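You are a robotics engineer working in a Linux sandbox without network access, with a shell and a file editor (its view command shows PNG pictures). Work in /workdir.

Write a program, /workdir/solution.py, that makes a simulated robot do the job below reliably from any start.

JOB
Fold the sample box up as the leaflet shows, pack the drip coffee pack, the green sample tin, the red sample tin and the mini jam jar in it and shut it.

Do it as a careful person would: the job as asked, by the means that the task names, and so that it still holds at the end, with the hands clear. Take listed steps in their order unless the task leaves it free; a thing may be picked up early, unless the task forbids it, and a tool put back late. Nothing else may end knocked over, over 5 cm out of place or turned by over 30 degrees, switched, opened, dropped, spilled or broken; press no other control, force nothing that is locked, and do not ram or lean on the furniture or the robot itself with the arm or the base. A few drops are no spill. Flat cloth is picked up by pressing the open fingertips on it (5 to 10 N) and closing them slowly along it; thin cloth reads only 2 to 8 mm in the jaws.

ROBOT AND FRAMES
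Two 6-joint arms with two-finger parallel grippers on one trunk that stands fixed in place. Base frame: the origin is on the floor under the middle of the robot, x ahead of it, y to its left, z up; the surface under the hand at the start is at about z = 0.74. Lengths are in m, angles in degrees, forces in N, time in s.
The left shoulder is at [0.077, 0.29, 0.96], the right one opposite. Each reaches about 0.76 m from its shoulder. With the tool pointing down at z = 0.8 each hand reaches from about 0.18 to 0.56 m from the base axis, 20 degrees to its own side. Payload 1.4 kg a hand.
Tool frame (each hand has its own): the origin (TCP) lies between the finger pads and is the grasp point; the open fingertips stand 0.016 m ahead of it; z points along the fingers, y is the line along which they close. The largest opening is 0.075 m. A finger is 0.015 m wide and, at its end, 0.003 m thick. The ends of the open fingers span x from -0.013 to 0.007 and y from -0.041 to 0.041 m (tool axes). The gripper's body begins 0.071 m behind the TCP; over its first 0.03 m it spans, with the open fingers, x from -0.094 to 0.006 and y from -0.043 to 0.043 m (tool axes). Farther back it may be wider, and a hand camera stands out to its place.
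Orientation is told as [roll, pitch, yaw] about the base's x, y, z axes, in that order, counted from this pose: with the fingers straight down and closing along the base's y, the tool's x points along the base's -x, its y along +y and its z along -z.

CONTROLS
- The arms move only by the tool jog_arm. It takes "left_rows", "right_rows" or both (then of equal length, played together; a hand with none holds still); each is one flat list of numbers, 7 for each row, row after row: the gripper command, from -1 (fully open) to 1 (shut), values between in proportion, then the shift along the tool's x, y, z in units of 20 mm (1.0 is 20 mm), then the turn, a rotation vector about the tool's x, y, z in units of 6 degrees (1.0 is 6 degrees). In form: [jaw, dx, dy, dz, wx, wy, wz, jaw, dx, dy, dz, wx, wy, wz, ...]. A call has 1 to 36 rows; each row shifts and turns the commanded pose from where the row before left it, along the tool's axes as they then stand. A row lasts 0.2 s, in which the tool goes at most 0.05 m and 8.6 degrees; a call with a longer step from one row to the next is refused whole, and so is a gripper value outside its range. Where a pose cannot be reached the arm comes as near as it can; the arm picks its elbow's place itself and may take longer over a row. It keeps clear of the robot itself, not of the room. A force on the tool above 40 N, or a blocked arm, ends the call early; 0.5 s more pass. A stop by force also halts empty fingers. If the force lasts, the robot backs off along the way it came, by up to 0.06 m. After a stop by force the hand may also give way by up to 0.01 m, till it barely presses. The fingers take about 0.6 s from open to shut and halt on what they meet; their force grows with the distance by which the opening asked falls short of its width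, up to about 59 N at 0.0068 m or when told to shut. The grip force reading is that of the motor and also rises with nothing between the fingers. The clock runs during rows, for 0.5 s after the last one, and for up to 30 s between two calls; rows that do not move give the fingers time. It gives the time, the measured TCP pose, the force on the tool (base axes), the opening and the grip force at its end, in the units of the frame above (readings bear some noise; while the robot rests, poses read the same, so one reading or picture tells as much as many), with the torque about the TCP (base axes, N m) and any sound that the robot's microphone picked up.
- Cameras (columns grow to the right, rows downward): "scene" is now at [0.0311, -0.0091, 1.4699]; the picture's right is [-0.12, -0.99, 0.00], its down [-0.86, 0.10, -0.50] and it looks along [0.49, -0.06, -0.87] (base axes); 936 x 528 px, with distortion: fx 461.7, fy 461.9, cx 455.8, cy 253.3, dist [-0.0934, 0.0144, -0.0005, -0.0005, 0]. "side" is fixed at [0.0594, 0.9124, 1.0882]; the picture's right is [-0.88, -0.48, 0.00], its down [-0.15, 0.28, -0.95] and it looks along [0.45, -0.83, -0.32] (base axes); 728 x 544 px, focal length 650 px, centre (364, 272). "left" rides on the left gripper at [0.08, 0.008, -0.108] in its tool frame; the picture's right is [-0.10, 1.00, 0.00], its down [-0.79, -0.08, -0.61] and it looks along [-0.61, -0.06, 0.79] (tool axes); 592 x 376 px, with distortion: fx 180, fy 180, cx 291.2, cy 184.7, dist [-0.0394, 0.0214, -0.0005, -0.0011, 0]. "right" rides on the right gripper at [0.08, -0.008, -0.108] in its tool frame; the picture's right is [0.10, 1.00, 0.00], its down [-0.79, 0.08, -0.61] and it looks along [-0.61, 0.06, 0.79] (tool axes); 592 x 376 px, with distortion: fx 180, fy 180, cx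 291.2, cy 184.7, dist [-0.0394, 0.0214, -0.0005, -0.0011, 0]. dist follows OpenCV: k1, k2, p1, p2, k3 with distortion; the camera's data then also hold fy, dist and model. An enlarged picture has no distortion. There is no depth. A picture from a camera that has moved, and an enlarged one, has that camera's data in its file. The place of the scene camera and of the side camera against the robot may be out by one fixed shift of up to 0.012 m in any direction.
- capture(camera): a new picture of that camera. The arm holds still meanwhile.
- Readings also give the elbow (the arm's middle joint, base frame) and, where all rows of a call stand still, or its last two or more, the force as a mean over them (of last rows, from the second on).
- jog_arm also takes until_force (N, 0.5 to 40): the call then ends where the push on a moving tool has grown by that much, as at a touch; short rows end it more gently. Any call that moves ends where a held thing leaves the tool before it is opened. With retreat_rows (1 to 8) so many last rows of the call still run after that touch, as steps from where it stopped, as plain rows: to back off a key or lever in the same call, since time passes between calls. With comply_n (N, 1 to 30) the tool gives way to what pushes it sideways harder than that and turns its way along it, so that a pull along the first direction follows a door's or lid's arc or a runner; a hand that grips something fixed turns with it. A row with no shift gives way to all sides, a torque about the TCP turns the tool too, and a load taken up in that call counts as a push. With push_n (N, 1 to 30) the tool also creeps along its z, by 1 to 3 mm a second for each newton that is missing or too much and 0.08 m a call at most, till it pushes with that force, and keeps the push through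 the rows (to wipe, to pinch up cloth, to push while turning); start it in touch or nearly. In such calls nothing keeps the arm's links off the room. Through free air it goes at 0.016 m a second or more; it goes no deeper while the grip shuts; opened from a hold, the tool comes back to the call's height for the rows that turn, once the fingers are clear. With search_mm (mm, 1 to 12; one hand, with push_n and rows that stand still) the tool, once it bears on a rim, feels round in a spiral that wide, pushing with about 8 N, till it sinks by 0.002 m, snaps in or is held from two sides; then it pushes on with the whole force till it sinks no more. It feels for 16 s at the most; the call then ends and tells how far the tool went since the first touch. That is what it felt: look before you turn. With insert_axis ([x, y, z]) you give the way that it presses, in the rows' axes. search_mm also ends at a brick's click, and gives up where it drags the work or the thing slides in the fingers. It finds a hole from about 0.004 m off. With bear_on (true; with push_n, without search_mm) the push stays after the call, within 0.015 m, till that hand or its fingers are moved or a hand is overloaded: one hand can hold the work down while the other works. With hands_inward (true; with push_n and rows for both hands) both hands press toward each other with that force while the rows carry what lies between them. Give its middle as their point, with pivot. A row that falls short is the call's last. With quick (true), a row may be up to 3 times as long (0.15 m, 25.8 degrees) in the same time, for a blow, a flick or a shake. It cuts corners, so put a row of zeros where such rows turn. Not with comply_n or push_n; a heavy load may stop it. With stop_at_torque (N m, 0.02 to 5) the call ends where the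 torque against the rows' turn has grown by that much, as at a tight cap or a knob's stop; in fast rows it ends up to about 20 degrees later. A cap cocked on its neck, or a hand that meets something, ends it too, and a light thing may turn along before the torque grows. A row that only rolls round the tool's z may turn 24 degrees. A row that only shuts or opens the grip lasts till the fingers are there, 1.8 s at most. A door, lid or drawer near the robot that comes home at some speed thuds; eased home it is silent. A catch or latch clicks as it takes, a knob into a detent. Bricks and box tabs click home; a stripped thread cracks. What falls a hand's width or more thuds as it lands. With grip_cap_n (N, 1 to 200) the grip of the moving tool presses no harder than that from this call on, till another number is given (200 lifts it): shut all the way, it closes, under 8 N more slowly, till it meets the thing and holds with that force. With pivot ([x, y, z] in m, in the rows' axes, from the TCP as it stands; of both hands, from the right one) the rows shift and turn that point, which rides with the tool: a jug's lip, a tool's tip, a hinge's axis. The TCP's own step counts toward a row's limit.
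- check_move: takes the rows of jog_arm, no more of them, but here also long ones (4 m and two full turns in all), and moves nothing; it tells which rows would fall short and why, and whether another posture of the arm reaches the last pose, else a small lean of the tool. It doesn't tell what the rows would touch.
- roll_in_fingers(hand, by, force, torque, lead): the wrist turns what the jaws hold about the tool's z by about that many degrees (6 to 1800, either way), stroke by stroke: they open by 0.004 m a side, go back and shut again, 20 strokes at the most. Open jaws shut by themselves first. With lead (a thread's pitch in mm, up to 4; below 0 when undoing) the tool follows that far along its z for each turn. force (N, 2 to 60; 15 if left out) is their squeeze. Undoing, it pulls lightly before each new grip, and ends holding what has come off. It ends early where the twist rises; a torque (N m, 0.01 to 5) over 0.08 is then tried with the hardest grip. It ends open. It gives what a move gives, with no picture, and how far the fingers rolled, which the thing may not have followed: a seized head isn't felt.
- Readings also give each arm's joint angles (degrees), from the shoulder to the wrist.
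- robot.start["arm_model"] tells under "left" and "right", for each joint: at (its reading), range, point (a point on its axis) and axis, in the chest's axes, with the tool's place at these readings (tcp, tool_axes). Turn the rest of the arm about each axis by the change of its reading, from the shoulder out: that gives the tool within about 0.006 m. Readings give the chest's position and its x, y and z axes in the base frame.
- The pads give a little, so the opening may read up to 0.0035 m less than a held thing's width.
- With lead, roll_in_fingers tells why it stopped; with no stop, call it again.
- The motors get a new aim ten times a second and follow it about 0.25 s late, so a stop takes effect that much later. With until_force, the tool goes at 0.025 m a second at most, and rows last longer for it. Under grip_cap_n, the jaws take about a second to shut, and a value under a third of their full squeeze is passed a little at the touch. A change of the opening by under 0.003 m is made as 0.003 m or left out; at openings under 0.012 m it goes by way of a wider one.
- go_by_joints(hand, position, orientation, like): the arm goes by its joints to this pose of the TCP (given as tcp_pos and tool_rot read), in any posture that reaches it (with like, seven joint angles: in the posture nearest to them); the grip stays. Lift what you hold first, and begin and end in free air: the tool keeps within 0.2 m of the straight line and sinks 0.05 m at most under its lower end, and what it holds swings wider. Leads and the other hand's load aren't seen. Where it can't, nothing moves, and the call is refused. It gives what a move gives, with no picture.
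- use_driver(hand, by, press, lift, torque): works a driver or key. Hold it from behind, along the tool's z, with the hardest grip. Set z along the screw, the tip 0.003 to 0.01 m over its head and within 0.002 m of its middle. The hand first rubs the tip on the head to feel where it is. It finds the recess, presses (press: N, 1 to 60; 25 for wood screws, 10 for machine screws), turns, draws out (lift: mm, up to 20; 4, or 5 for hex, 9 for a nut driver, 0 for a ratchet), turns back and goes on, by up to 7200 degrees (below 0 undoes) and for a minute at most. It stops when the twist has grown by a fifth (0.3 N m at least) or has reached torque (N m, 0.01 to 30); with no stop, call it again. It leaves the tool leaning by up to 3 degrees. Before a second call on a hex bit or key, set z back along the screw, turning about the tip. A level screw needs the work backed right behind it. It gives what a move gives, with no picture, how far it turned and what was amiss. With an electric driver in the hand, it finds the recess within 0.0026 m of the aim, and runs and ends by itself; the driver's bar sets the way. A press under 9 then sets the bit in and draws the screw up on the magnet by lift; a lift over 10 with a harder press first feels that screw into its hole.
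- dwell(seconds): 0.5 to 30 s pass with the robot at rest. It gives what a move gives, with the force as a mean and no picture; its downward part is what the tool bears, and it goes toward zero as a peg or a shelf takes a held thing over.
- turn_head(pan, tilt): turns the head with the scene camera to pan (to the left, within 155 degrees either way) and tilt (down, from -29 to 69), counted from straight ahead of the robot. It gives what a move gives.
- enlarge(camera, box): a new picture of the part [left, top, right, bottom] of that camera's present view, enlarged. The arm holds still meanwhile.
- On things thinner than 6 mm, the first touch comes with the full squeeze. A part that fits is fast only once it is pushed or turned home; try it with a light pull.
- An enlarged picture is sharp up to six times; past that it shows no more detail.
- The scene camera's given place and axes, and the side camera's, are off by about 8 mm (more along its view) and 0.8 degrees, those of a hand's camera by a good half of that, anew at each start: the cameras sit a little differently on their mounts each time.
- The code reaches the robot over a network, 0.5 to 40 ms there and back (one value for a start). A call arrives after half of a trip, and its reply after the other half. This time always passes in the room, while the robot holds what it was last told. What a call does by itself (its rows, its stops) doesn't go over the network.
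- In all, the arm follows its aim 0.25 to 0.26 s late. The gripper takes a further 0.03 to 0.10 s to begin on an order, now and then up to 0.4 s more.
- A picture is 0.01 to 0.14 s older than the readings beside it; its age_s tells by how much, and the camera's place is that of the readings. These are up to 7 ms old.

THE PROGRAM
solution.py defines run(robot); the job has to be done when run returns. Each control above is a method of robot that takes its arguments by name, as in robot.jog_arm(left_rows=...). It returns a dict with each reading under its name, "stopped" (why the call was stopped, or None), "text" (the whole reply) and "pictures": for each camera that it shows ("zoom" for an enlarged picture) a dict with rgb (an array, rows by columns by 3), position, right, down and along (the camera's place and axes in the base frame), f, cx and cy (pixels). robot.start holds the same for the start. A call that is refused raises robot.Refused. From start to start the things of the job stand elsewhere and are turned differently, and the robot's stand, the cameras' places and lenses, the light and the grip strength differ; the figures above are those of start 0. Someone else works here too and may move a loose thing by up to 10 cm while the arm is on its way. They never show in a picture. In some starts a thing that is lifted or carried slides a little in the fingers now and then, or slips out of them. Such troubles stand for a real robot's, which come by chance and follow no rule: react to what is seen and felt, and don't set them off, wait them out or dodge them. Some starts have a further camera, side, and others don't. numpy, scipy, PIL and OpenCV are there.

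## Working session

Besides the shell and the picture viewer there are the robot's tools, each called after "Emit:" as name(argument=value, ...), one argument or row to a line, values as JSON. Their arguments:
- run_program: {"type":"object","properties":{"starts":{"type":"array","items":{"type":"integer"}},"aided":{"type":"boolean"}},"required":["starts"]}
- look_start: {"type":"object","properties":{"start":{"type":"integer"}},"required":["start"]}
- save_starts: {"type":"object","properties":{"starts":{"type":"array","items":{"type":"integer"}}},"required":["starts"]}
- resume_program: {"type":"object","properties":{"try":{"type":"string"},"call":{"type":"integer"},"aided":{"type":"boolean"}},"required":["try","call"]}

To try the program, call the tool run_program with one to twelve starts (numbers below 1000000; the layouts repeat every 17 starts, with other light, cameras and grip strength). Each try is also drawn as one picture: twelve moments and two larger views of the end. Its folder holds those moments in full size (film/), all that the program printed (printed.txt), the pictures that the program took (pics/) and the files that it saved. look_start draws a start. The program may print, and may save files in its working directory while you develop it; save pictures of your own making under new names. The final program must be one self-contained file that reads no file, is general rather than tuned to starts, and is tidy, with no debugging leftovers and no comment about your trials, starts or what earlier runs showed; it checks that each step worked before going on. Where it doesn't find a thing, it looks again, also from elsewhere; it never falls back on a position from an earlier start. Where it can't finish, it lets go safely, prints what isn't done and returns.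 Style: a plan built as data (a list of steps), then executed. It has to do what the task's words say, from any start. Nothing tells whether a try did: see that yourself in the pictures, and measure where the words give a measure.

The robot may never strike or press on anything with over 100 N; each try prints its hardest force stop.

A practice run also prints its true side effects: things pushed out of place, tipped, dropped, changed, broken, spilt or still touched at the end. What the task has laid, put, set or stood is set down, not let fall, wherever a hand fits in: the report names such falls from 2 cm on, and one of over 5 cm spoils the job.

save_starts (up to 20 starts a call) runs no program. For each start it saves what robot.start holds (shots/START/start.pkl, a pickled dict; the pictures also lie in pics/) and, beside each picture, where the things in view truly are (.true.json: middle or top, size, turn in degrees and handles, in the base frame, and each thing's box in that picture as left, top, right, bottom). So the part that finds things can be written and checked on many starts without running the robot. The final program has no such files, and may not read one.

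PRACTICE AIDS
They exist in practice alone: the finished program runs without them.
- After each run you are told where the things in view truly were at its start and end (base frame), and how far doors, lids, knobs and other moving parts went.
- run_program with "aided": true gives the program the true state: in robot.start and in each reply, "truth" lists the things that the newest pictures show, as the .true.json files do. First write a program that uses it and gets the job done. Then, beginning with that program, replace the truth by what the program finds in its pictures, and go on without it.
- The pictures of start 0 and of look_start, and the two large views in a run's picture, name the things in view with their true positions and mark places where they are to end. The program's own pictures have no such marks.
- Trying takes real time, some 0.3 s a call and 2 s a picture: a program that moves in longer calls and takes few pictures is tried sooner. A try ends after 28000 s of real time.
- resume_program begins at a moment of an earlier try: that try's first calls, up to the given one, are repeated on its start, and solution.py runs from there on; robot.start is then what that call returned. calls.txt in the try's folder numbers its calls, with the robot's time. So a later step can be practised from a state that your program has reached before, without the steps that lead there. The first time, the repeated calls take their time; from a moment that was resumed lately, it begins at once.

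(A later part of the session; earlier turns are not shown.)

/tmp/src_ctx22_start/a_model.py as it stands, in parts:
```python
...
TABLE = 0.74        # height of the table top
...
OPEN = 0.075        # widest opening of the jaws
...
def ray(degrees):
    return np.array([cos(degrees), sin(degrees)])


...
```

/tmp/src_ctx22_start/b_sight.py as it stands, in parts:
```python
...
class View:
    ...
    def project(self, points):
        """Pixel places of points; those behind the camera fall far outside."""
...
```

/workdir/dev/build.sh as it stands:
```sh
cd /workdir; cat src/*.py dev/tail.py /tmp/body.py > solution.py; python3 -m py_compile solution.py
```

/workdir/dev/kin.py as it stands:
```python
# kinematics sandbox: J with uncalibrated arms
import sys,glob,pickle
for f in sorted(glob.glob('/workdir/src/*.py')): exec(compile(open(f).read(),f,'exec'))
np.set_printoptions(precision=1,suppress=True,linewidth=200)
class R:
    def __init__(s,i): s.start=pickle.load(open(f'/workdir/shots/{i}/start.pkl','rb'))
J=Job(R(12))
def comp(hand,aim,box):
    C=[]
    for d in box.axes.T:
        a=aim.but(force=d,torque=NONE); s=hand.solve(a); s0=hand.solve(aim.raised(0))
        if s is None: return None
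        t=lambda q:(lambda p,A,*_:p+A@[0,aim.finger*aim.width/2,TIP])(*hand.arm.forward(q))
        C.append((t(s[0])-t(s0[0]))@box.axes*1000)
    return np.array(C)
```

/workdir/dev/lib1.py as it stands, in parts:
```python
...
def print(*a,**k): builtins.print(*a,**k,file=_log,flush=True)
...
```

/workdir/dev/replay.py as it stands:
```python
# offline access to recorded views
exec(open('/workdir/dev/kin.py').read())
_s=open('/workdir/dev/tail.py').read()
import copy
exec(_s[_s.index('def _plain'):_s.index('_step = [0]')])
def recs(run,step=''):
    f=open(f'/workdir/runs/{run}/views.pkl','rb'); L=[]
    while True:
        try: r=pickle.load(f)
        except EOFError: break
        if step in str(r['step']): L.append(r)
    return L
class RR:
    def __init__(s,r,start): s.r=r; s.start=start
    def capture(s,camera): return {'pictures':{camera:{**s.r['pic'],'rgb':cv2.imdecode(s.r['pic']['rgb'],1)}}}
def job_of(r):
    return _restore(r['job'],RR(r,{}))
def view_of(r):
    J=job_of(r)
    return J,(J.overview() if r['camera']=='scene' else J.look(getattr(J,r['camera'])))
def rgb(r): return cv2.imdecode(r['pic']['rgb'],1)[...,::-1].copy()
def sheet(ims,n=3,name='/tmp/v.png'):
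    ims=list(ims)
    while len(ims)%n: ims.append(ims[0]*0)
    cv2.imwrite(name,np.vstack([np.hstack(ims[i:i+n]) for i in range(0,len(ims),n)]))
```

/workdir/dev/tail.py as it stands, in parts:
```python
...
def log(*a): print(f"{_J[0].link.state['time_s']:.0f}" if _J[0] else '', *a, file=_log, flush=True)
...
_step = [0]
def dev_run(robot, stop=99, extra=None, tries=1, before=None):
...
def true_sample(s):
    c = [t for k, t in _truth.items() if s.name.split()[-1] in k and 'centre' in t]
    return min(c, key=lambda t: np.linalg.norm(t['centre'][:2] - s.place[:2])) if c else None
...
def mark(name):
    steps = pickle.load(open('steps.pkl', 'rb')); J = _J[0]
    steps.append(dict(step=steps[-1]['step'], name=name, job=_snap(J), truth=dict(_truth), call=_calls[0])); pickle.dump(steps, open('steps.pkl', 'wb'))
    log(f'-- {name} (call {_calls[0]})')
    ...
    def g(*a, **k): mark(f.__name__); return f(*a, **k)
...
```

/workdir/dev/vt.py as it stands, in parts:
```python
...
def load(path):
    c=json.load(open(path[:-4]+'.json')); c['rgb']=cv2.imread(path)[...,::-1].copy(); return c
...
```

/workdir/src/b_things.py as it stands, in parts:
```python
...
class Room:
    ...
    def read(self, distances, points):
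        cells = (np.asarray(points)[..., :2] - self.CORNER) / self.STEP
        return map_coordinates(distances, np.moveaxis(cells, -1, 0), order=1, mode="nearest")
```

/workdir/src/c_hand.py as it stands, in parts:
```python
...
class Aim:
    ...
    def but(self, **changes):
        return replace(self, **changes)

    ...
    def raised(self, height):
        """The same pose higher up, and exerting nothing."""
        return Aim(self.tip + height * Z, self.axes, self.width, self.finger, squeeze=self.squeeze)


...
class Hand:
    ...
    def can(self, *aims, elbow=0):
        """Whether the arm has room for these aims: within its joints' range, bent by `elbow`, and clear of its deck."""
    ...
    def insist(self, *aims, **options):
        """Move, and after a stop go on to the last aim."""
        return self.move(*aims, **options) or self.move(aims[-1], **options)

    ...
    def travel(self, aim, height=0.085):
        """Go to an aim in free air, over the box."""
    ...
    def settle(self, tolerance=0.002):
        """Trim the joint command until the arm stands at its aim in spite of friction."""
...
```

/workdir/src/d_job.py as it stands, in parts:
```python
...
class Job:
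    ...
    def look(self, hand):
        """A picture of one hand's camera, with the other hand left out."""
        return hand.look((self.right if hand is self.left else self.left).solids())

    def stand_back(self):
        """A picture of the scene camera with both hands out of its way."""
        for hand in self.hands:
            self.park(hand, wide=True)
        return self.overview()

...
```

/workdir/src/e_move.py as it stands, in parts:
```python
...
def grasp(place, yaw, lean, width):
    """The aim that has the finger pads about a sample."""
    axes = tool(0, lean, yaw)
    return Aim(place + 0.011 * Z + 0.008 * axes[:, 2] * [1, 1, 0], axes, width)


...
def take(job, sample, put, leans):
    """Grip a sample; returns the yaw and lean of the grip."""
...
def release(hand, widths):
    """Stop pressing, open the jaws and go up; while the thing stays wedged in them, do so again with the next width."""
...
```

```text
truly, parts that move: sample box left back ear turns from 90 (shut) to 0 (open) degrees: 0 at the start, -3.1 to 159.7 on the way, 91.2 at the end; sample box left lid wing turns from 90 (shut) to 0 (open) degrees: 0 at the start, 0 to 146.8 on the way, 87.9 at the end; sample box back wall turns from 90 (shut) to 0 (open) degrees: -0 at the start, -0.3 to 90.7 on the way, 89 at the end; sample box lid turns from 90 (shut) to 0 (open) degrees: 0 at the start, 0 to 92.8 on the way, 92.8 at the end; sample box left side turns from 90 (shut) to 0 (open) degrees: 0 at the start, 0 to 136.1 on the way, 89.5 at the end; sample box lid flap turns from 90 (shut) to 0 (open) degrees: 0 at the start, 0 to 111.4 on the way, 87 at the end; sample box right lid wing turns from 90 (shut) to 0 (open) degrees: 0 at the start, 0 to 150.2 on the way, 89.6 at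 the end; sample box right back ear turns from 90 (shut) to 0 (open) degrees: 0 at the start, -8.3 to 162.9 on the way, 92.8 at the end
The box is folded, packed and shut.

start 162: the program ran to its end; ended at 1067 s after 820 calls; force stops 2, the hardest at 40 N; side effects: none; picture: runs/174_start162/film.png
truly, at the start (base frame, m): sample box middle [0.491, 0.194, 0.741], turned 43.0 degrees; drip coffee pack middle [0.311, -0.097, 0.754], turned 128.0 degrees; sample box inside top [0.49, 0.195, 0.743], turned 43.0 degrees; sample tin middle [0.364, 0.023, 0.754], turned -44.0 degrees; sample tin middle [0.572, -0.14, 0.754], turned 83.0 degrees; mini jam jar middle [0.447, -0.096, 0.757], turned 97.0 degrees; sample box left back ear middle [0.339, 0.193, 0.741], turned to 0.0 degrees (shut 90.0, open 0.0); sample box left side middle [0.41, 0.118, 0.741], turned to -0.0 degrees (shut 90.0, open 0.0); sample box left lid wing middle [0.276, 0.275, 0.741], turned to 0.0 degrees (shut 90.0, open 0.0); sample box back wall middle [0.42, 0.27, 0.741], turned to -0.0 degrees (shut 90.0, open 0.0); sample box left front ear middle [0.482, 0.041, 0.741], turned to -0.0 degrees (shut 90.0, open 0.0); sample box lid middle [0.352, 0.342, 0.741], turned to 0.0 degrees (shut 90.0, open 0.0); sample box front wall middle [0.562, 0.118, 0.741], turned to -0.0 degrees (shut 90.0, open 0.0); sample box wall top middle [0.582, 0.097, 0.741], turned to -0.0 degrees (shut 90.0, open 0.0); sample box lid flap middle [0.287, 0.411, 0.741], turned to 0.0 degrees (shut 90.0, open 0.0); sample box right back ear middle [0.501, 0.346, 0.741], turned to 0.0 degrees (shut 90.0, open 0.0)
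truly, at the end (base frame, m): sample box middle [0.384, 0.056, 0.741], turned -16.0 degrees; drip coffee pack middle [0.362, 0.097, 0.757], turned 165.0 degrees; sample box inside top [0.385, 0.058, 0.743], turned -16.0 degrees; sample tin middle [0.341, 0.038, 0.758], turned -6.0 degrees; sample tin middle [0.407, 0.022, 0.758], turned 83.0 degrees; mini jam jar middle [0.433, 0.084, 0.76], turned 139.0 degrees; sample box left back ear middle [0.349, 0.145, 0.767], turned to 90.2 degrees (shut 90.0, open 0.0); sample box back wall middle [0.406, 0.133, 0.767], turned to 89.1 degrees (shut 90.0, open 0.0); sample box left lid wing middle [0.306, 0.082, 0.769], turned to 87.9 degrees (shut 90.0, open 0.0); sample box left side middle [0.301, 0.08, 0.767], turned to 89.6 degrees (shut 90.0, open 0.0)
truly, parts that move: sample box left back ear turns from 90 (shut) to 0 (open) degrees: 0 at the start, 0 to 163.5 on the way, 90.2 at the end; sample box left side turns from 90 (shut) to 0 (open) degrees: -0 at the start, -0 to 133.3 on the way, 89.6 at the end; sample box left lid wing turns from 90 (shut) to 0 (open) degrees: 0 at the start, 0 to 147.4 on the way, 87.9 at the end; sample box back wall turns from 90 (shut) to 0 (open) degrees: -0 at the start, -1.2 to 90.6 on the way, 89.1 at the end; sample box left front ear turns from 90 (shut) to 0 (open) degrees: -0 at the start, -0 to 130.1 on the way, 89.6 at the end; sample box lid turns from 90 (shut) to 0 (open) degrees: 0 at the start, -0.1 to 93.5 on the way, 93.5 at the end; sample box front wall turns from 90 (shut) to 0 (open) degrees: -0 at the start, -0.1 to 93.1 on the way, 89.5 at the end; sample box wall top turns from 90 (shut) to 0 (open) degrees: -0 at the start, -0.1 to 97.4 on the way, 81.1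 at the end
The box is folded, packed and shut.

start 163: the program ran to its end; ended at 1123 s after 841 calls; force stops 1, the hardest at 40 N; side effects: none; picture: runs/174_start163/film.png
truly, at the start (base frame, m): sample box middle [0.375, 0.133, 0.741], turned -17.0 degrees; drip coffee pack middle [0.326, -0.266, 0.754], turned -36.0 degrees; sample box inside top [0.375, 0.135, 0.743], turned -17.0 degrees; sample tin middle [0.546, -0.169, 0.754], turned 74.0 degrees; sample tin middle [0.47, -0.285, 0.754], turned 63.0 degrees; mini jam jar middle [0.33, -0.143, 0.757], turned 97.0 degrees; sample box front wall middle [0.345, 0.033, 0.741], turned to -0.0 degrees (shut 90.0, open 0.0); sample box wall top middle [0.337, 0.006, 0.741], turned to -0.0 degrees (shut 90.0, open 0.0); sample box left front ear middle [0.238, 0.065, 0.741], turned to -0.0 degrees (shut 90.0, open 0.0); sample box inner wall middle [0.329, -0.02, 0.741], turned to 0.0 degrees (shut 90.0, open 0.0); sample box left side middle [0.268, 0.165, 0.741], turned to 0.0 degrees (shut 90.0, open 0.0); sample box right front ear middle [0.451, 0.001, 0.741], turned to -0.0 degrees (shut 90.0, open 0.0); sample box right side middle [0.482, 0.101, 0.741], turned to 0.0 degrees (shut 90.0, open 0.0); sample box back wall middle [0.404, 0.233, 0.741], turned to -0.0 degrees (shut 90.0, open 0.0); sample box left back ear middle [0.298, 0.265, 0.741], turned to 0.0 degrees (shut 90.0, open 0.0); sample box right back ear middle [0.511, 0.201, 0.741], turned to 0.0 degrees (shut 90.0, open 0.0)
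truly, at the end (base frame, m): sample box middle [0.381, 0.063, 0.741], turned -14.0 degrees; drip coffee pack middle [0.357, 0.103, 0.757], turned -14.0 degrees; sample box inside top [0.382, 0.065, 0.743], turned -14.0 degrees; sample tin middle [0.339, 0.047, 0.758], turned 75.0 degrees; sample tin middle [0.407, 0.03, 0.758], turned 64.0 degrees; mini jam jar middle [0.428, 0.088, 0.76], turned 127.0 degrees; sample box left back ear middle [0.342, 0.149, 0.767], turned to 92.6 degrees (shut 90.0, open 0.0); sample box back wall middle [0.401, 0.14, 0.767], turned to 88.0 degrees (shut 90.0, open 0.0); sample box left lid wing middle [0.302, 0.087, 0.77], turned to 88.4 degrees (shut 90.0, open 0.0); sample box left side middle [0.297, 0.084, 0.767], turned to 89.7 degrees (shut 90.0, open 0.0)
truly, parts that move: sample box front wall turns from 90 (shut) to 0 (open) degrees: -0 at the start, -0 to 93 on the way, 89.5 at the end; sample box wall top turns from 90 (shut) to 0 (open) degrees: -0 at the start, -0.1 to 98.2 on the way, 79.9 at the end; sample box left front ear turns from 90 (shut) to 0 (open) degrees: -0 at the start, -2.6 to 128.3 on the way, 89.6 at the end; sample box inner wall turns from 90 (shut) to 0 (open) degrees: 0 at the start, -1.1 to 110.2 on the way, 99.2 at the end; sample box left side turns from 90 (shut) to 0 (open) degrees: 0 at the start, 0 to 135.7 on the way, 89.7 at the end; sample box right front ear turns from 90 (shut) to 0 (open) degrees: -0 at the start, -0 to 129.9 on the way, 89.6 at the end; sample box right side turns from 90 (shut) to 0 (open) degrees: 0 at the start, 0 to 127.1 on the way, 89.7 at the end; sample box back wall turns from 90 (shut) to 0 (open) degrees: -0 at the start, -1.4 to 90.6 on the way, 88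 at the end
The box is folded, packed and shut.
```

```bash
cd /workdir; cp solution.py dev/final_174.py; cat > dev/ends.py <<'E'
import cv2,glob,json,sys,numpy as np
ims=[]
for d in sorted(glob.glob(f'/workdir/runs/{sys.argv[1]}_start*'),key=lambda p:int(p.split('start')[-1])):
    f=sorted(glob.glob(d+'/pics/*scene.png'),key=lambda p:int(p.split('/')[-1].split('_')[0]))[-1]
    im=cv2.imread(f); c=json.load(open(f[:-3]+'json'))
    p=np.array([0.385,0.06,0.77])-np.array(c['position']); z=p@np.array(c['along'])
    u,v=int(c['cx']+c['f']*(p@np.array(c['right']))/z),int(c['cy']+c['f']*(p@np.array(c['down']))/z)
    t=cv2.resize(im[max(v-85,0):v+85,u-100:u+100],(320,272),interpolation=cv2.INTER_CUBIC); cv2.putText(t,d.split('start')[-1],(5,22),0,0.8,(0,255,255),2); ims.append(t)
while len(ims)%4: ims.append(ims[0]*0)
cv2.imwrite('/tmp/ends.png',np.vstack([np.hstack(ims[i:i+4]) for i in range(0,len(ims),4)]))
E
python3 dev/ends.py 174; ls runs/174_start152/pics | grep png | tr '\n' ' '
python3 - <<'E'
import cv2,glob,numpy as np
P=sorted(glob.glob('/workdir/runs/174_start152/pics/*.png'),key=lambda p:int(p.split('/')[-1].split('_')[0]))
P=[p for p in P if int(p.split('/')[-1].split('_')[0])>60][:9]
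ims=[]
for p in P:
    t=cv2.resize(cv2.imread(p),(520,320)); cv2.putText(t,p.split('/')[-1],(5,22),0,0.7,(0,255,255),2); ims.append(t)
cv2.imwrite('/tmp/v.png',np.vstack([np.hstack(ims[i:i+3]) for i in range(0,9,3)]))
E
```

```text
000_left.png 000_right.png 000_scene.png 000_side.png 004_scene.png 007_left.png 011_left.png 014_left.png 018_left.png 021_left.png 025_left.png 028_left.png 031_scene.png 034_right.png 038_right.png 041_right.png 045_right.png 048_right.png 052_right.png 055_right.png 059_scene.png 060_scene.png 063_right.png 065_right.png 085_right.png 087_right.png 100_scene.png 103_right.png 105_right.png 107_right.png 110_right.png 112_right.png 114_right.png 116_right.png 132_right.png 136_scene.png 139_right.png 142_scene.png 145_right.png 148_scene.png 151_right.png 154_scene.png 157_right.png 160_scene.png 163_right.png 166_scene.png 175_right.png 178_scene.png 181_right.png 184_scene.png 187_right.png 190_scene.png 193_right.png 196_scene.png 199_right.png 202_scene.png 205_right.png 208_scene.png 
```

View /tmp/v.png

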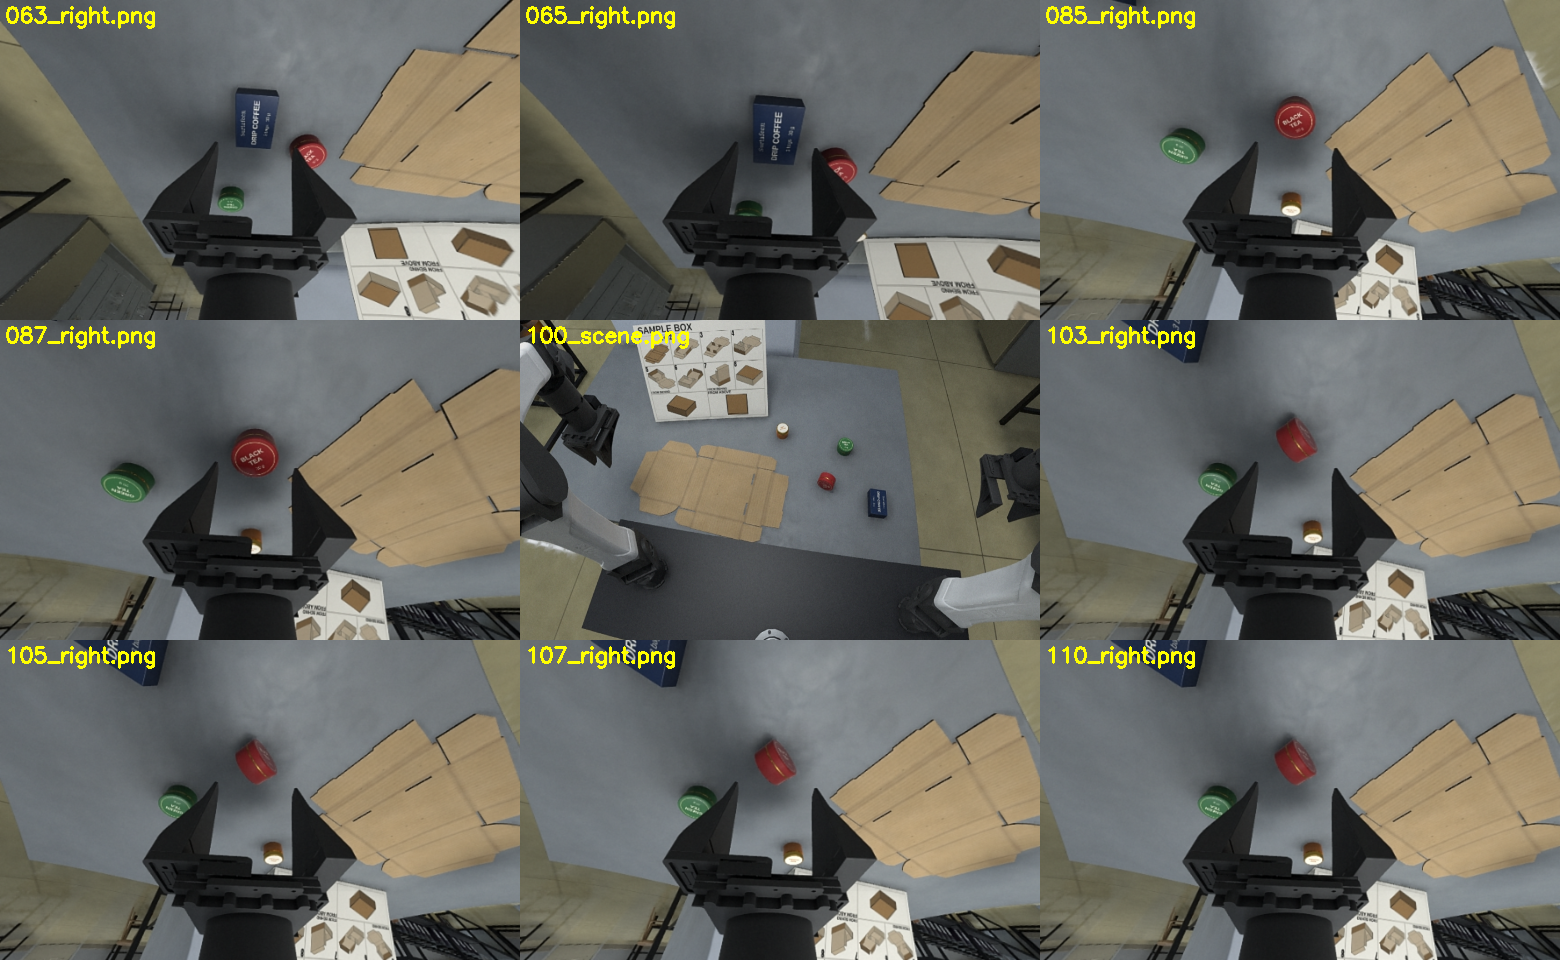

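View /tmp/ends.png

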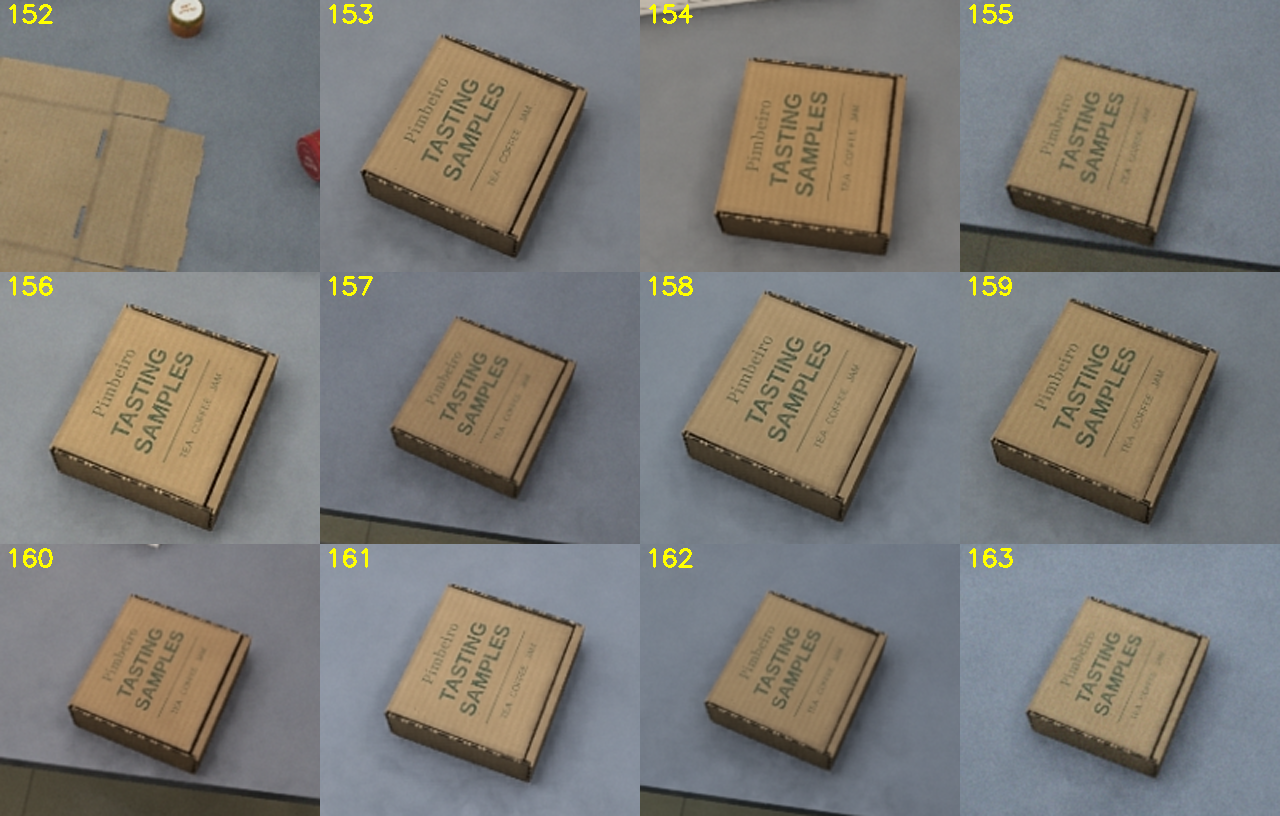

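```bash
cd /workdir; cat > dev/lay.py <<'E'
def lay_down(J, name, spot, yaw, lid_out):
    """practice only: put a round sample on its side"""
    s = next(x for x in J.samples if x.name == name); h = J.right
    a, b = (-50, 26) if lid_out else (24, -50)
    spot = np.array([*spot, TABLE])
    def put(y, lean): return grasp(spot, yaw, b, OPEN)
    ch = take(J, s, put, (a,))
    if ch is None: log('cannot lay', name); return
    st0 = h.aim; h.trim = np.zeros(6); g = put(0, 0).but(width=st0.width, squeeze=OPEN)
    h.insist(st0.raised(0.06), g.raised(0.06), step=0.025); h.settle(); h.insist(g.raised(0.004), step=0.01)
    release(h, [OPEN]); s.place = spot
    log('laid', name, true_sample(s))
def snap(J, name, offs=((0.0, 0.07), (-0.05, 0.07), (0.0, 0.032)), yaws=(0, 45, 90)):
    s = next(x for x in J.samples if x.name == name); h = J.right
    J.stand_back(); t = true_sample(s); s.place = np.r_[t['centre'][:2], TABLE]; log('snap', name, t)
    for yaw in yaws:
        for dx, dz in offs:
            aim = grasp(s.place + dx * np.r_[ray(yaw), 0], yaw, 0, OPEN).raised(dz + (0.02 if dz < 0.05 and yaw else 0))
            if h.can(aim): h.travel(aim); J.look(h)
E
cat > /tmp/body.py <<'E'
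exec(open('/workdir/dev/lay.py').read())
def run(robot):
    def extra(J):
        n = [0]
        for name, spot, yaw, out in (('red tin', (0.36, -0.14), 20, True), ('jam jar', (0.45, -0.12), 20, False), ('green tin', (0.44, -0.22), 10, False)):
            try:
                lay_down(J, name, spot, yaw, out); _step[0] = 'snap ' + name; snap(J, name); _step[0] = 'lay'
            except Trouble as e: log('trouble', e)
        J.stand_back(); mark('find the samples')
    dev_run(robot, stop=5, extra=extra, tries=1)
E
sh dev/build.sh
```

```text
(no output)
```

Emit:
run_program(
  starts=[152,146],
  aided=true,
)

```text
start 152: the program ran to its end; ended at 270 s after 252 calls; force stops 0; side effects: none; picture: runs/175_start152/film.png
truly, at the start (base frame, m): sample box middle [0.33, 0.201, 0.741], turned -4.0 degrees; drip coffee pack middle [0.34, -0.142, 0.754], turned -177.0 degrees; sample box inside top [0.33, 0.202, 0.743], turned -4.0 degrees; sample tin middle [0.522, -0.167, 0.754], turned -86.0 degrees; sample tin middle [0.384, -0.055, 0.754], turned 156.0 degrees; mini jam jar middle [0.549, 0.052, 0.757], turned 116.0 degrees; sample box front wall middle [0.323, 0.097, 0.741], turned to -0.0 degrees (shut 90.0, open 0.0); sample box right side middle [0.441, 0.193, 0.741], turned to 0.0 degrees (shut 90.0, open 0.0); sample box wall top middle [0.321, 0.068, 0.741], turned to -0.0 degrees (shut 90.0, open 0.0); sample box right front ear middle [0.434, 0.088, 0.741], turned to -0.0 degrees (shut 90.0, open 0.0); sample box back wall middle [0.337, 0.305, 0.741], turned to -0.0 degrees (shut 90.0, open 0.0); sample box left side middle [0.218, 0.208, 0.741], turned to 0.0 degrees (shut 90.0, open 0.0); sample box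 inner wall middle [0.319, 0.04, 0.741], turned to -0.0 degrees (shut 90.0, open 0.0); sample box right back ear middle [0.448, 0.297, 0.741], turned to 0.0 degrees (shut 90.0, open 0.0); sample box left front ear middle [0.211, 0.103, 0.741], turned to -0.0 degrees (shut 90.0, open 0.0); sample box left back ear middle [0.225, 0.311, 0.741], turned to 0.0 degrees (shut 90.0, open 0.0)
truly, at the end (base frame, m): sample box middle [0.33, 0.201, 0.741], turned -4.0 degrees; drip coffee pack middle [0.346, -0.268, 0.754], turned 180.0 degrees; sample box inside top [0.33, 0.202, 0.743], turned -4.0 degrees; sample tin middle [0.529, -0.214, 0.755], turned 96.0 degrees; sample tin middle [0.445, -0.248, 0.755], turned 155.0 degrees; mini jam jar middle [0.444, -0.116, 0.761], turned 108.0 degrees; sample box left lid wing middle [0.242, 0.413, 0.741], turned to 0.0 degrees (shut 90.0, open 0.0); sample box lid flap middle [0.349, 0.498, 0.741], turned to 0.0 degrees (shut 90.0, open 0.0); sample box lid middle [0.343, 0.403, 0.741], turned to 0.0 degrees (shut 90.0, open 0.0); sample box left back ear middle [0.225, 0.311, 0.741], turned to 0.0 degrees (shut 90.0, open 0.0); sample box back wall middle [0.337, 0.305, 0.741], turned to -0.0 degrees (shut 90.0, open 0.0); sample box right lid wing middle [0.444, 0.4, 0.741], turned to 0.0 degrees (shut 90.0, open 0.0); sample box right back ear middle [0.448, 0.297, 0.741], turned to 0.0 degrees (shut 90.0, open 0.0); sample box left side middle [0.218, 0.208, 0.741], turned to 0.0 degrees (shut 90.0, open 0.0); sample box right side middle [0.441, 0.193, 0.741], turned to 0.0 degrees (shut 90.0, open 0.0); sample box left front ear middle [0.211, 0.103, 0.741], turned to -0.0 degrees (shut 90.0, open 0.0)
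truly, parts that move: sample box front wall turns from 90 (shut) to 0 (open) degrees: -0 at the start, -0 to -0 on the way, -0 at the end; sample box right side turns from 90 (shut) to 0 (open) degrees: 0 at the start, 0 to 0 on the way, 0 at the end; sample box wall top turns from 90 (shut) to 0 (open) degrees: -0 at the start, -0 to -0 on the way, -0 at the end; sample box right front ear turns from 90 (shut) to 0 (open) degrees: -0 at the start, -0 to -0 on the way, -0 at the end; sample box back wall turns from 90 (shut) to 0 (open) degrees: -0 at the start, -0 to -0 on the way, -0 at the end; sample box left side turns from 90 (shut) to 0 (open) degrees: 0 at the start, 0 to 0 on the way, 0 at the end; sample box inner wall turns from 90 (shut) to 0 (open) degrees: -0 at the start, -0 to -0 on the way, -0 at the end; sample box right back ear turns from 90 (shut) to 0 (open) degrees: 0 at the start, 0 to 0 on the way, 0 at the end

start 146: the program ran to its end; ended at 213 s after 213 calls; force stops 0; side effects: none; picture: runs/175_start146/film.png
truly, at the start (base frame, m): sample box middle [0.375, 0.133, 0.741], turned -17.0 degrees; drip coffee pack middle [0.326, -0.266, 0.754], turned -36.0 degrees; sample box inside top [0.375, 0.135, 0.743], turned -17.0 degrees; sample tin middle [0.546, -0.169, 0.754], turned 74.0 degrees; sample tin middle [0.47, -0.285, 0.754], turned 63.0 degrees; mini jam jar middle [0.33, -0.143, 0.757], turned 97.0 degrees; sample box left front ear middle [0.238, 0.065, 0.741], turned to -0.0 degrees (shut 90.0, open 0.0); sample box front wall middle [0.345, 0.033, 0.741], turned to -0.0 degrees (shut 90.0, open 0.0); sample box wall top middle [0.337, 0.006, 0.741], turned to -0.0 degrees (shut 90.0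, open 0.0); sample box inner wall middle [0.329, -0.02, 0.741], turned to 0.0 degrees (shut 90.0, open 0.0); sample box left side middle [0.268, 0.165, 0.741], turned to 0.0 degrees (shut 90.0, open 0.0); sample box right front ear middle [0.451, 0.001, 0.741], turned to -0.0 degrees (shut 90.0, open 0.0); sample box right side middle [0.482, 0.101, 0.741], turned to 0.0 degrees (shut 90.0, open 0.0); sample box left back ear middle [0.298, 0.265, 0.741], turned to 0.0 degrees (shut 90.0, open 0.0); sample box back wall middle [0.404, 0.233, 0.741], turned to -0.0 degrees (shut 90.0, open 0.0); sample box right back ear middle [0.511, 0.201, 0.741], turned to 0.0 degrees (shut 90.0, open 0.0)
truly, at the end (base frame, m): sample box middle [0.375, 0.133, 0.741], turned -17.0 degrees; drip coffee pack middle [0.326, -0.266, 0.754], turned -36.0 degrees; sample box inside top [0.375, 0.135, 0.743], turned -17.0 degrees; sample tin middle [0.429, -0.217, 0.766], turned -71.0 degrees; sample tin middle [0.47, -0.285, 0.755], turned 63.0 degrees; mini jam jar middle [0.442, -0.123, 0.761], turned 108.0 degrees; sample box left lid wing middle [0.337, 0.36, 0.741], turned to 0.0 degrees (shut 90.0, open 0.0); sample box left back ear middle [0.298, 0.265, 0.741], turned to 0.0 degrees (shut 90.0, open 0.0); sample box lid flap middle [0.46, 0.419, 0.741], turned to 0.0 degrees (shut 90.0, open 0.0); sample box lid middle [0.433, 0.328, 0.741], turned to 0.0 degrees (shut 90.0, open 0.0); sample box back wall middle [0.404, 0.233, 0.741], turned to -0.0 degrees (shut 90.0, open 0.0); sample box left side middle [0.268, 0.165, 0.741], turned to 0.0 degrees (shut 90.0, open 0.0); sample box right lid wing middle [0.531, 0.302, 0.741], turned to 0.0 degrees (shut 90.0, open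 0.0); sample box right back ear middle [0.511, 0.201, 0.741], turned to 0.0 degrees (shut 90.0, open 0.0)
truly, parts that move: sample box left front ear turns from 90 (shut) to 0 (open) degrees: -0 at the start, -0 to -0 on the way, -0 at the end; sample box front wall turns from 90 (shut) to 0 (open) degrees: -0 at the start, -0 to -0 on the way, -0 at the end; sample box wall top turns from 90 (shut) to 0 (open) degrees: -0 at the start, -0 to -0 on the way, -0 at the end; sample box inner wall turns from 90 (shut) to 0 (open) degrees: 0 at the start, 0 to 0 on the way, 0 at the end; sample box left side turns from 90 (shut) to 0 (open) degrees: 0 at the start, 0 to 0 on the way, 0 at the end; sample box right front ear turns from 90 (shut) to 0 (open) degrees: -0 at the start, -0 to -0 on the way, -0 at the end; sample box right side turns from 90 (shut) to 0 (open) degrees: 0 at the start, 0 to 0 on the way, 0 at the end; sample box left back ear turns from 90 (shut) to 0 (open) degrees: 0 at the start, 0 to 0 on the way, 0 at the end
```

```bash
cd /workdir; cp dev/final_174.py /workdir/dev/fallback.py; for s in 152 146; do sed -n '/== 4 /,$p' runs/175_start$s/log.txt | cut -c1-230; done; cat > /tmp/a.py <<'E'
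exec(open('/workdir/dev/replay.py').read())
ims=[]
for run,step in (('175_start146','snap jam'),('175_start146','snap green'),('175_start152','snap jam')):
    L=[r for r in recs(run,step) if 'pic' in r]
    print(run,step,len(L))
    for r in L[:8]:
        J,v=view_of(r); s=[x for x in J.samples if step[5:] in x.name][0]
        u,w=v.project(s.place+0.02*Z).astype(int); im=np.pad(rgb(r),((60,60),(60,60),(0,0)))
        ims.append(cv2.resize(im[w+10:w+110,u+10:u+110],(190,190),interpolation=cv2.INTER_CUBIC))
    while len(ims)%8: ims.append(ims[0]*0)
sheet(ims,8)
E
python3 /tmp/a.py
```

```text
55 == 4 clear the work place (call 52, real 56) [0.330 0.201 y-4 t0 ]
103   green tin 1.00 [ 518.5 -171.5] moved [-1. -4.] err [73.5 75.5] z0.755 t0
104   green tin 1.00 [ 519.  -172.5] moved [ 0.5 -1. ] err [74.  74.5] z0.755 t0
152 == 5 lay the blank out (call 120, real 129) [0.330 0.201 y-4 t0 ]
152 cannot lay red tin
154 snap red tin {'name': 'sample tin', 'centre': [0.445, -0.247, 0.755], 'size': [0.052, 0.052, 0.029], 'yaw': 156.0, 'tilt': 0, 'foot_top_z': [0.74, 0.769]}
200 laid jam jar {'name': 'mini jam jar', 'centre': [0.444, -0.116, 0.761], 'size': [0.043, 0.043, 0.034], 'yaw': 108.0, 'tilt': 87, 'foot_top_z': [0.73, 0.792]}
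203 snap jam jar {'name': 'mini jam jar', 'centre': [0.444, -0.116, 0.761], 'size': [0.043, 0.043, 0.034], 'yaw': 108.0, 'tilt': 87, 'foot_top_z': [0.73, 0.792]}
225   green tin 1.00 [ 529.1 -256.5] moved [-2.   3.5] err [83.1 -8.5] z0.755 t0
227   green tin 1.00 [ 529.  -256.8] moved [-0.1 -0.2] err [83.  -8.8] z0.755 t0
246 laid green tin {'name': 'sample tin', 'centre': [0.445, -0.248, 0.755], 'size': [0.052, 0.052, 0.029], 'yaw': 155.0, 'tilt': 0, 'foot_top_z': [0.74, 0.769]}
248 snap green tin {'name': 'sample tin', 'centre': [0.445, -0.248, 0.755], 'size': [0.052, 0.052, 0.029], 'yaw': 155.0, 'tilt': 0, 'foot_top_z': [0.74, 0.769]}
270 -- find the samples (call 252)
54 == 4 clear the work place (call 52, real 56) [0.375 0.133 y-17 t0 ]
106 == 5 lay the blank out (call 87, real 95) [0.375 0.133 y-17 t0 ]
106 cannot lay red tin
108 snap red tin {'name': 'sample tin', 'centre': [0.47, -0.285, 0.754], 'size': [0.052, 0.052, 0.029], 'yaw': 63.0, 'tilt': 0, 'foot_top_z': [0.74, 0.769]}
147 laid jam jar {'name': 'mini jam jar', 'centre': [0.442, -0.123, 0.761], 'size': [0.043, 0.043, 0.034], 'yaw': 108.0, 'tilt': 87, 'foot_top_z': [0.73, 0.792]}
149 snap jam jar {'name': 'mini jam jar', 'centre': [0.442, -0.123, 0.761], 'size': [0.043, 0.043, 0.034], 'yaw': 108.0, 'tilt': 87, 'foot_top_z': [0.73, 0.792]}
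170   green tin 1.00 [ 544.6 -335.6] moved [-6.5  4.5] err [ 74.6 -50.6] z0.754 t0
172   green tin 1.00 [ 545.6 -335.6] moved [1. 0.] err [ 75.6 -50.6] z0.754 t0
190 laid green tin {'name': 'sample tin', 'centre': [0.47, -0.285, 0.755], 'size': [0.052, 0.052, 0.029], 'yaw': 63.0, 'tilt': 0, 'foot_top_z': [0.74, 0.769]}
192 snap green tin {'name': 'sample tin', 'centre': [0.47, -0.285, 0.755], 'size': [0.052, 0.052, 0.029], 'yaw': 63.0, 'tilt': 0, 'foot_top_z': [0.74, 0.769]}
213 -- find the samples (call 213)
175_start146 snap jam 10
175_start146 snap green 10
175_start152 snap jam 10
```

```bash
cd /workdir; ls; ls src dev; cat src/*.py | diff - dev/final_174.py && echo same; wc -l src/*.py
```

```text
__pycache__
dev
m.png
m0.png
m1.png
m2.png
pics
runs
shots
solution.py
src
start0
dev:
brief.sh
build.sh
calviews.pkl
dry.py
ends.py
fallback.py
final_173.py
final_174.py
fitarm.py
fitk.py
fw.sh
geom0.py
k.py
kin.py
last.sh
lay.py
lib0.py
lib1.py
logs.sh
mock.py
mont.py
ops1.py
pnp.py
rect.py
replay.py
sub.py
tail.py
top.py
views.py
vt.py

src:
a_model.py
b_sight.py
b_things.py
c_hand.py
d_job.py
e_move.py
f_fold.py
g_front.py
h_lid.py
z_plan.py
same
   243 src/a_model.py
   249 src/b_sight.py
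   132 src/b_things.py
   368 src/c_hand.py
   140 src/d_job.py
   308 src/e_move.py
   174 src/f_fold.py
   201 src/g_front.py
   225 src/h_lid.py
    50 src/z_plan.py
  2090 total
```

```bash
cd /workdir; cat src/b_things.py
```

```text
# ------------------------------------------------------------ the samples and the table

@dataclass
class Sample:
    """A thing to be packed: what it looks like, how to hold it and where it goes."""
    name: str
    size: tuple         # length, width, height; round if the first two are equal
    tint: object        # tells its pixels from red, green and blue against the table's
    grip: float         # N
    slot: tuple         # x and y in the box, the hand's yaw there and the leans that it may have
    neck: float = 1.0   # width of its top against that of its foot
    place: np.ndarray = None
    yaw: float = 0.0

    @property
    def round(self):
        return self.size[0] == self.size[1]

    @property
    def radius(self):
        return self.size[0] / 2 if self.round else np.hypot(*self.size[:2]) / 2

    def solid(self, yaw):
        """Corners about the middle of its foot."""
        ring = ray(np.arange(0, 360, 10)).T if self.round else np.array([(1, 1), (-1, 1), (-1, -1), (1, -1)])
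        ring = np.c_[ring * self.size[:2] / 2, np.zeros(len(ring))] @ turn(Z, yaw).T
        return np.r_[ring, ring + 0.65 * self.size[2] * Z, self.neck * ring + self.size[2] * Z]

    def gap(self, points):
        """Level distance of points from its side."""
        local = ((points - self.place) @ turn(Z, self.yaw))[..., :2]
        if self.round:
            return np.linalg.norm(local, axis=-1) - self.radius
        return (np.abs(local) - np.array(self.size[:2]) / 2).max(-1)


def samples():
    tin, upright = (0.052, 0.052, 0.029), (-10, -20, 0, -30)
    return [Sample("coffee pack", (0.076, 0.05, 0.028), lambda r, g, b: (b > 1.3 * r) & (b > 1.15 * g) & (r < 0.8),
                   8, (-0.033, 0.035, 0, upright)),
            Sample("green tin", tin, lambda r, g, b: (g > 1.25 * r) & (g > 1.25 * b), 15, (-0.035, -0.025, 90, upright)),
            Sample("red tin", tin, lambda r, g, b: (r > 2 * g) & (r > 1.7 * b) & (g < 1.5 * b), 15, (0.035, -0.025, 90, upright)),
            Sample("jam jar", (0.043, 0.043, 0.034), lambda r, g, b: (r > 1.85 * b) & (g > 1.2 * b) & (g > 0.5 * r),
                   15, (0.041, 0.035, 90, (-20, -30)), 0.9)]


def spot_sample(view, sample, room, step=0.003):
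    """Find a sample by its colour anywhere on the table; tells whether it is there."""
    grid = table_grid((0.15, 0.75), (-0.55, 0.4), step, TABLE + sample.size[2])
    tinted = view.from_above(sample.tint(*np.moveaxis(view.colour, -1, 0)) * view.free.astype(np.float32), grid)

    def mean(image, size):
        return cv2.blur(image, (int(size / step) | 1,) * 2)

    if sample.name == "jam jar":
        blue = view.from_above(view.colour[..., 2], grid)
        score = np.minimum(mean(blue, 0.024) / (mean(blue, 0.054) + 0.05) - 1, 12 * mean(tinted, 0.054))
    else:
        score = mean(tinted, 0.045) - np.maximum(0, 4 * mean(tinted, 0.16) - 1)
    score *= (room.read(room.from_leaflet, view.on_plane(grid)) > 0) & (room.read(room.from_rim, grid) > 0.004)
    peaks, fits = cv2.GaussianBlur(score, (0, 0), 1.5), []
    while len(fits) < 3 and peaks.max() > 0.28 and not any(fit[0] > 0.88 for fit in fits):
        sample.place = np.r_[grid[np.unravel_index(peaks.argmax(), peaks.shape)][:2], TABLE]
        peaks[np.linalg.norm((grid - sample.place)[..., :2], axis=-1) < 0.05] = 0
        fits.append((fit_sample(view, sample, 0.026, 90), sample.place, sample.yaw))
    if not fits:
        return False
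    share, sample.place, sample.yaw = max(fits, key=lambda fit: fit[0])
    return share > 0.7


def fit_sample(view, sample, reach, twirl=9, near=False):
    """Fit a sample's outline to the picture within `reach` of its place; returns the share of it that shows.

    From `near` by, its size also tells its distance, which makes up for an error in the hand's height."""
    shade = np.log(view.colour + 0.12)
    measures = [0.6 * shade.mean(-1), shade[..., 0] - shade[..., 2], shade[..., 0] + shade[..., 2] - 2 * shade[..., 1]]

    def contrast(yaw, shifts, blur, full):
        corners = 0.96 * sample.solid(yaw) + sample.place + 0.0007 * Z     # edges are rounded
        order = cv2.convexHull(view.project(corners).astype(np.float32), returnPoints=False)[:, 0]
        loop = corners[np.r_[order, order[0]]]
        run = np.r_[0, np.linalg.norm(np.diff(view.project(loop), axis=0), axis=1).cumsum()]
        points = np.stack([np.interp(np.linspace(0, run[-1], 48, False), run, c) for c in loop.T], 1)
        pixels = view.project(points + shifts[:, None])
        across = blur * unit(np.roll(pixels, 1, 1) - np.roll(pixels, -1, 1))[..., ::-1] * [1, -1]
        change = np.linalg.norm([view.read(m, pixels + across) - view.read(m, pixels - across) for m in measures], axis=0)
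        seen = view.read(view.free, pixels + across, 0) * view.read(view.free, pixels - across, 0)
        return (full(change) * seen).sum(1) / np.maximum(seen.sum(1), 30)

    distance = np.linalg.norm(sample.place - view.eye)
    scale, heights = view.focal[0] / distance, np.arange(-0.009, 0.007, 0.0015) if near else []
    for span, step, turns, notch, levels in ((reach, 0.002, twirl, 4.5, []), (0.005, 0.001, 2, 2, heights), (0.002, 0.0005, 3, 1, [])):
        offsets, sight = np.arange(-span, span + step / 2, step), sample.place + 0.02 * Z - view.eye
        along = [sight * (TABLE + level - sample.place[2]) / sight[2] for level in levels] or [NONE]
        shifts = (np.stack(np.meshgrid(offsets, offsets, [0.0]), -1).reshape(-1, 1, 3) + along).reshape(-1, 3)
        yaws = [sample.yaw] if sample.round else sample.yaw + np.arange(-turns, turns + 0.1, notch)
        scores = np.array([contrast(yaw, shifts, max(1.5, step * scale), lambda c: np.tanh(c / 0.4)) for yaw in yaws])
        which, shift = np.unravel_index(scores.argmax(), scores.shape)
        sample.place, sample.yaw = sample.place + shifts[shift], yaws[which]
    return contrast(sample.yaw, NONE[None], max(2, 0.002 * scale), lambda c: c > 0.14)[0]


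class Room:
    """What a scene picture tells of the table: how far places lie from its rim and from the leaflet."""
    STEP, CORNER = 0.005, np.array([0.0, -0.7])

    def __init__(self, view):
        grid = table_grid((0.0, 1.0), (-0.7, 0.8), self.STEP)
        bare, light, card = (view.from_above(np.float32(m), grid) for m in (view.bare, view.light, view.card))
        ahead = (grid[..., 0] > 0.45) & (np.abs(grid[..., 1] - 0.15) < 0.45)
        leaflet = self.largest(cv2.morphologyEx(np.uint8((light > 1.3) & (card < 0.5) & ahead), cv2.MORPH_CLOSE, np.ones((2, 2))))
        top = self.largest(cv2.morphologyEx(np.uint8((bare > 0.5) & (light > 0.7)), cv2.MORPH_OPEN, np.ones((5, 5))))
        self.from_leaflet, self.from_rim = self.distances(1 - leaflet), self.distances(top)

    @staticmethod
    def largest(mask):
        """The filled hull of a mask's largest patch."""
        hull = np.zeros_like(mask)
        for patch in sorted(cv2.findContours(mask, cv2.RETR_EXTERNAL, cv2.CHAIN_APPROX_NONE)[0], key=cv2.contourArea)[-1:]:
            cv2.fillConvexPoly(hull, cv2.convexHull(patch), 1)
        return hull

    def distances(self, mask):
        inside, outside = (cv2.distanceTransform(m, cv2.DIST_L2, 5) for m in (mask, 1 - mask))
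        return self.STEP * (np.minimum(inside, 999) - outside)

    def read(self, distances, points):
        cells = (np.asarray(points)[..., :2] - self.CORNER) / self.STEP
        return map_coordinates(distances, np.moveaxis(cells, -1, 0), order=1, mode="nearest")
```

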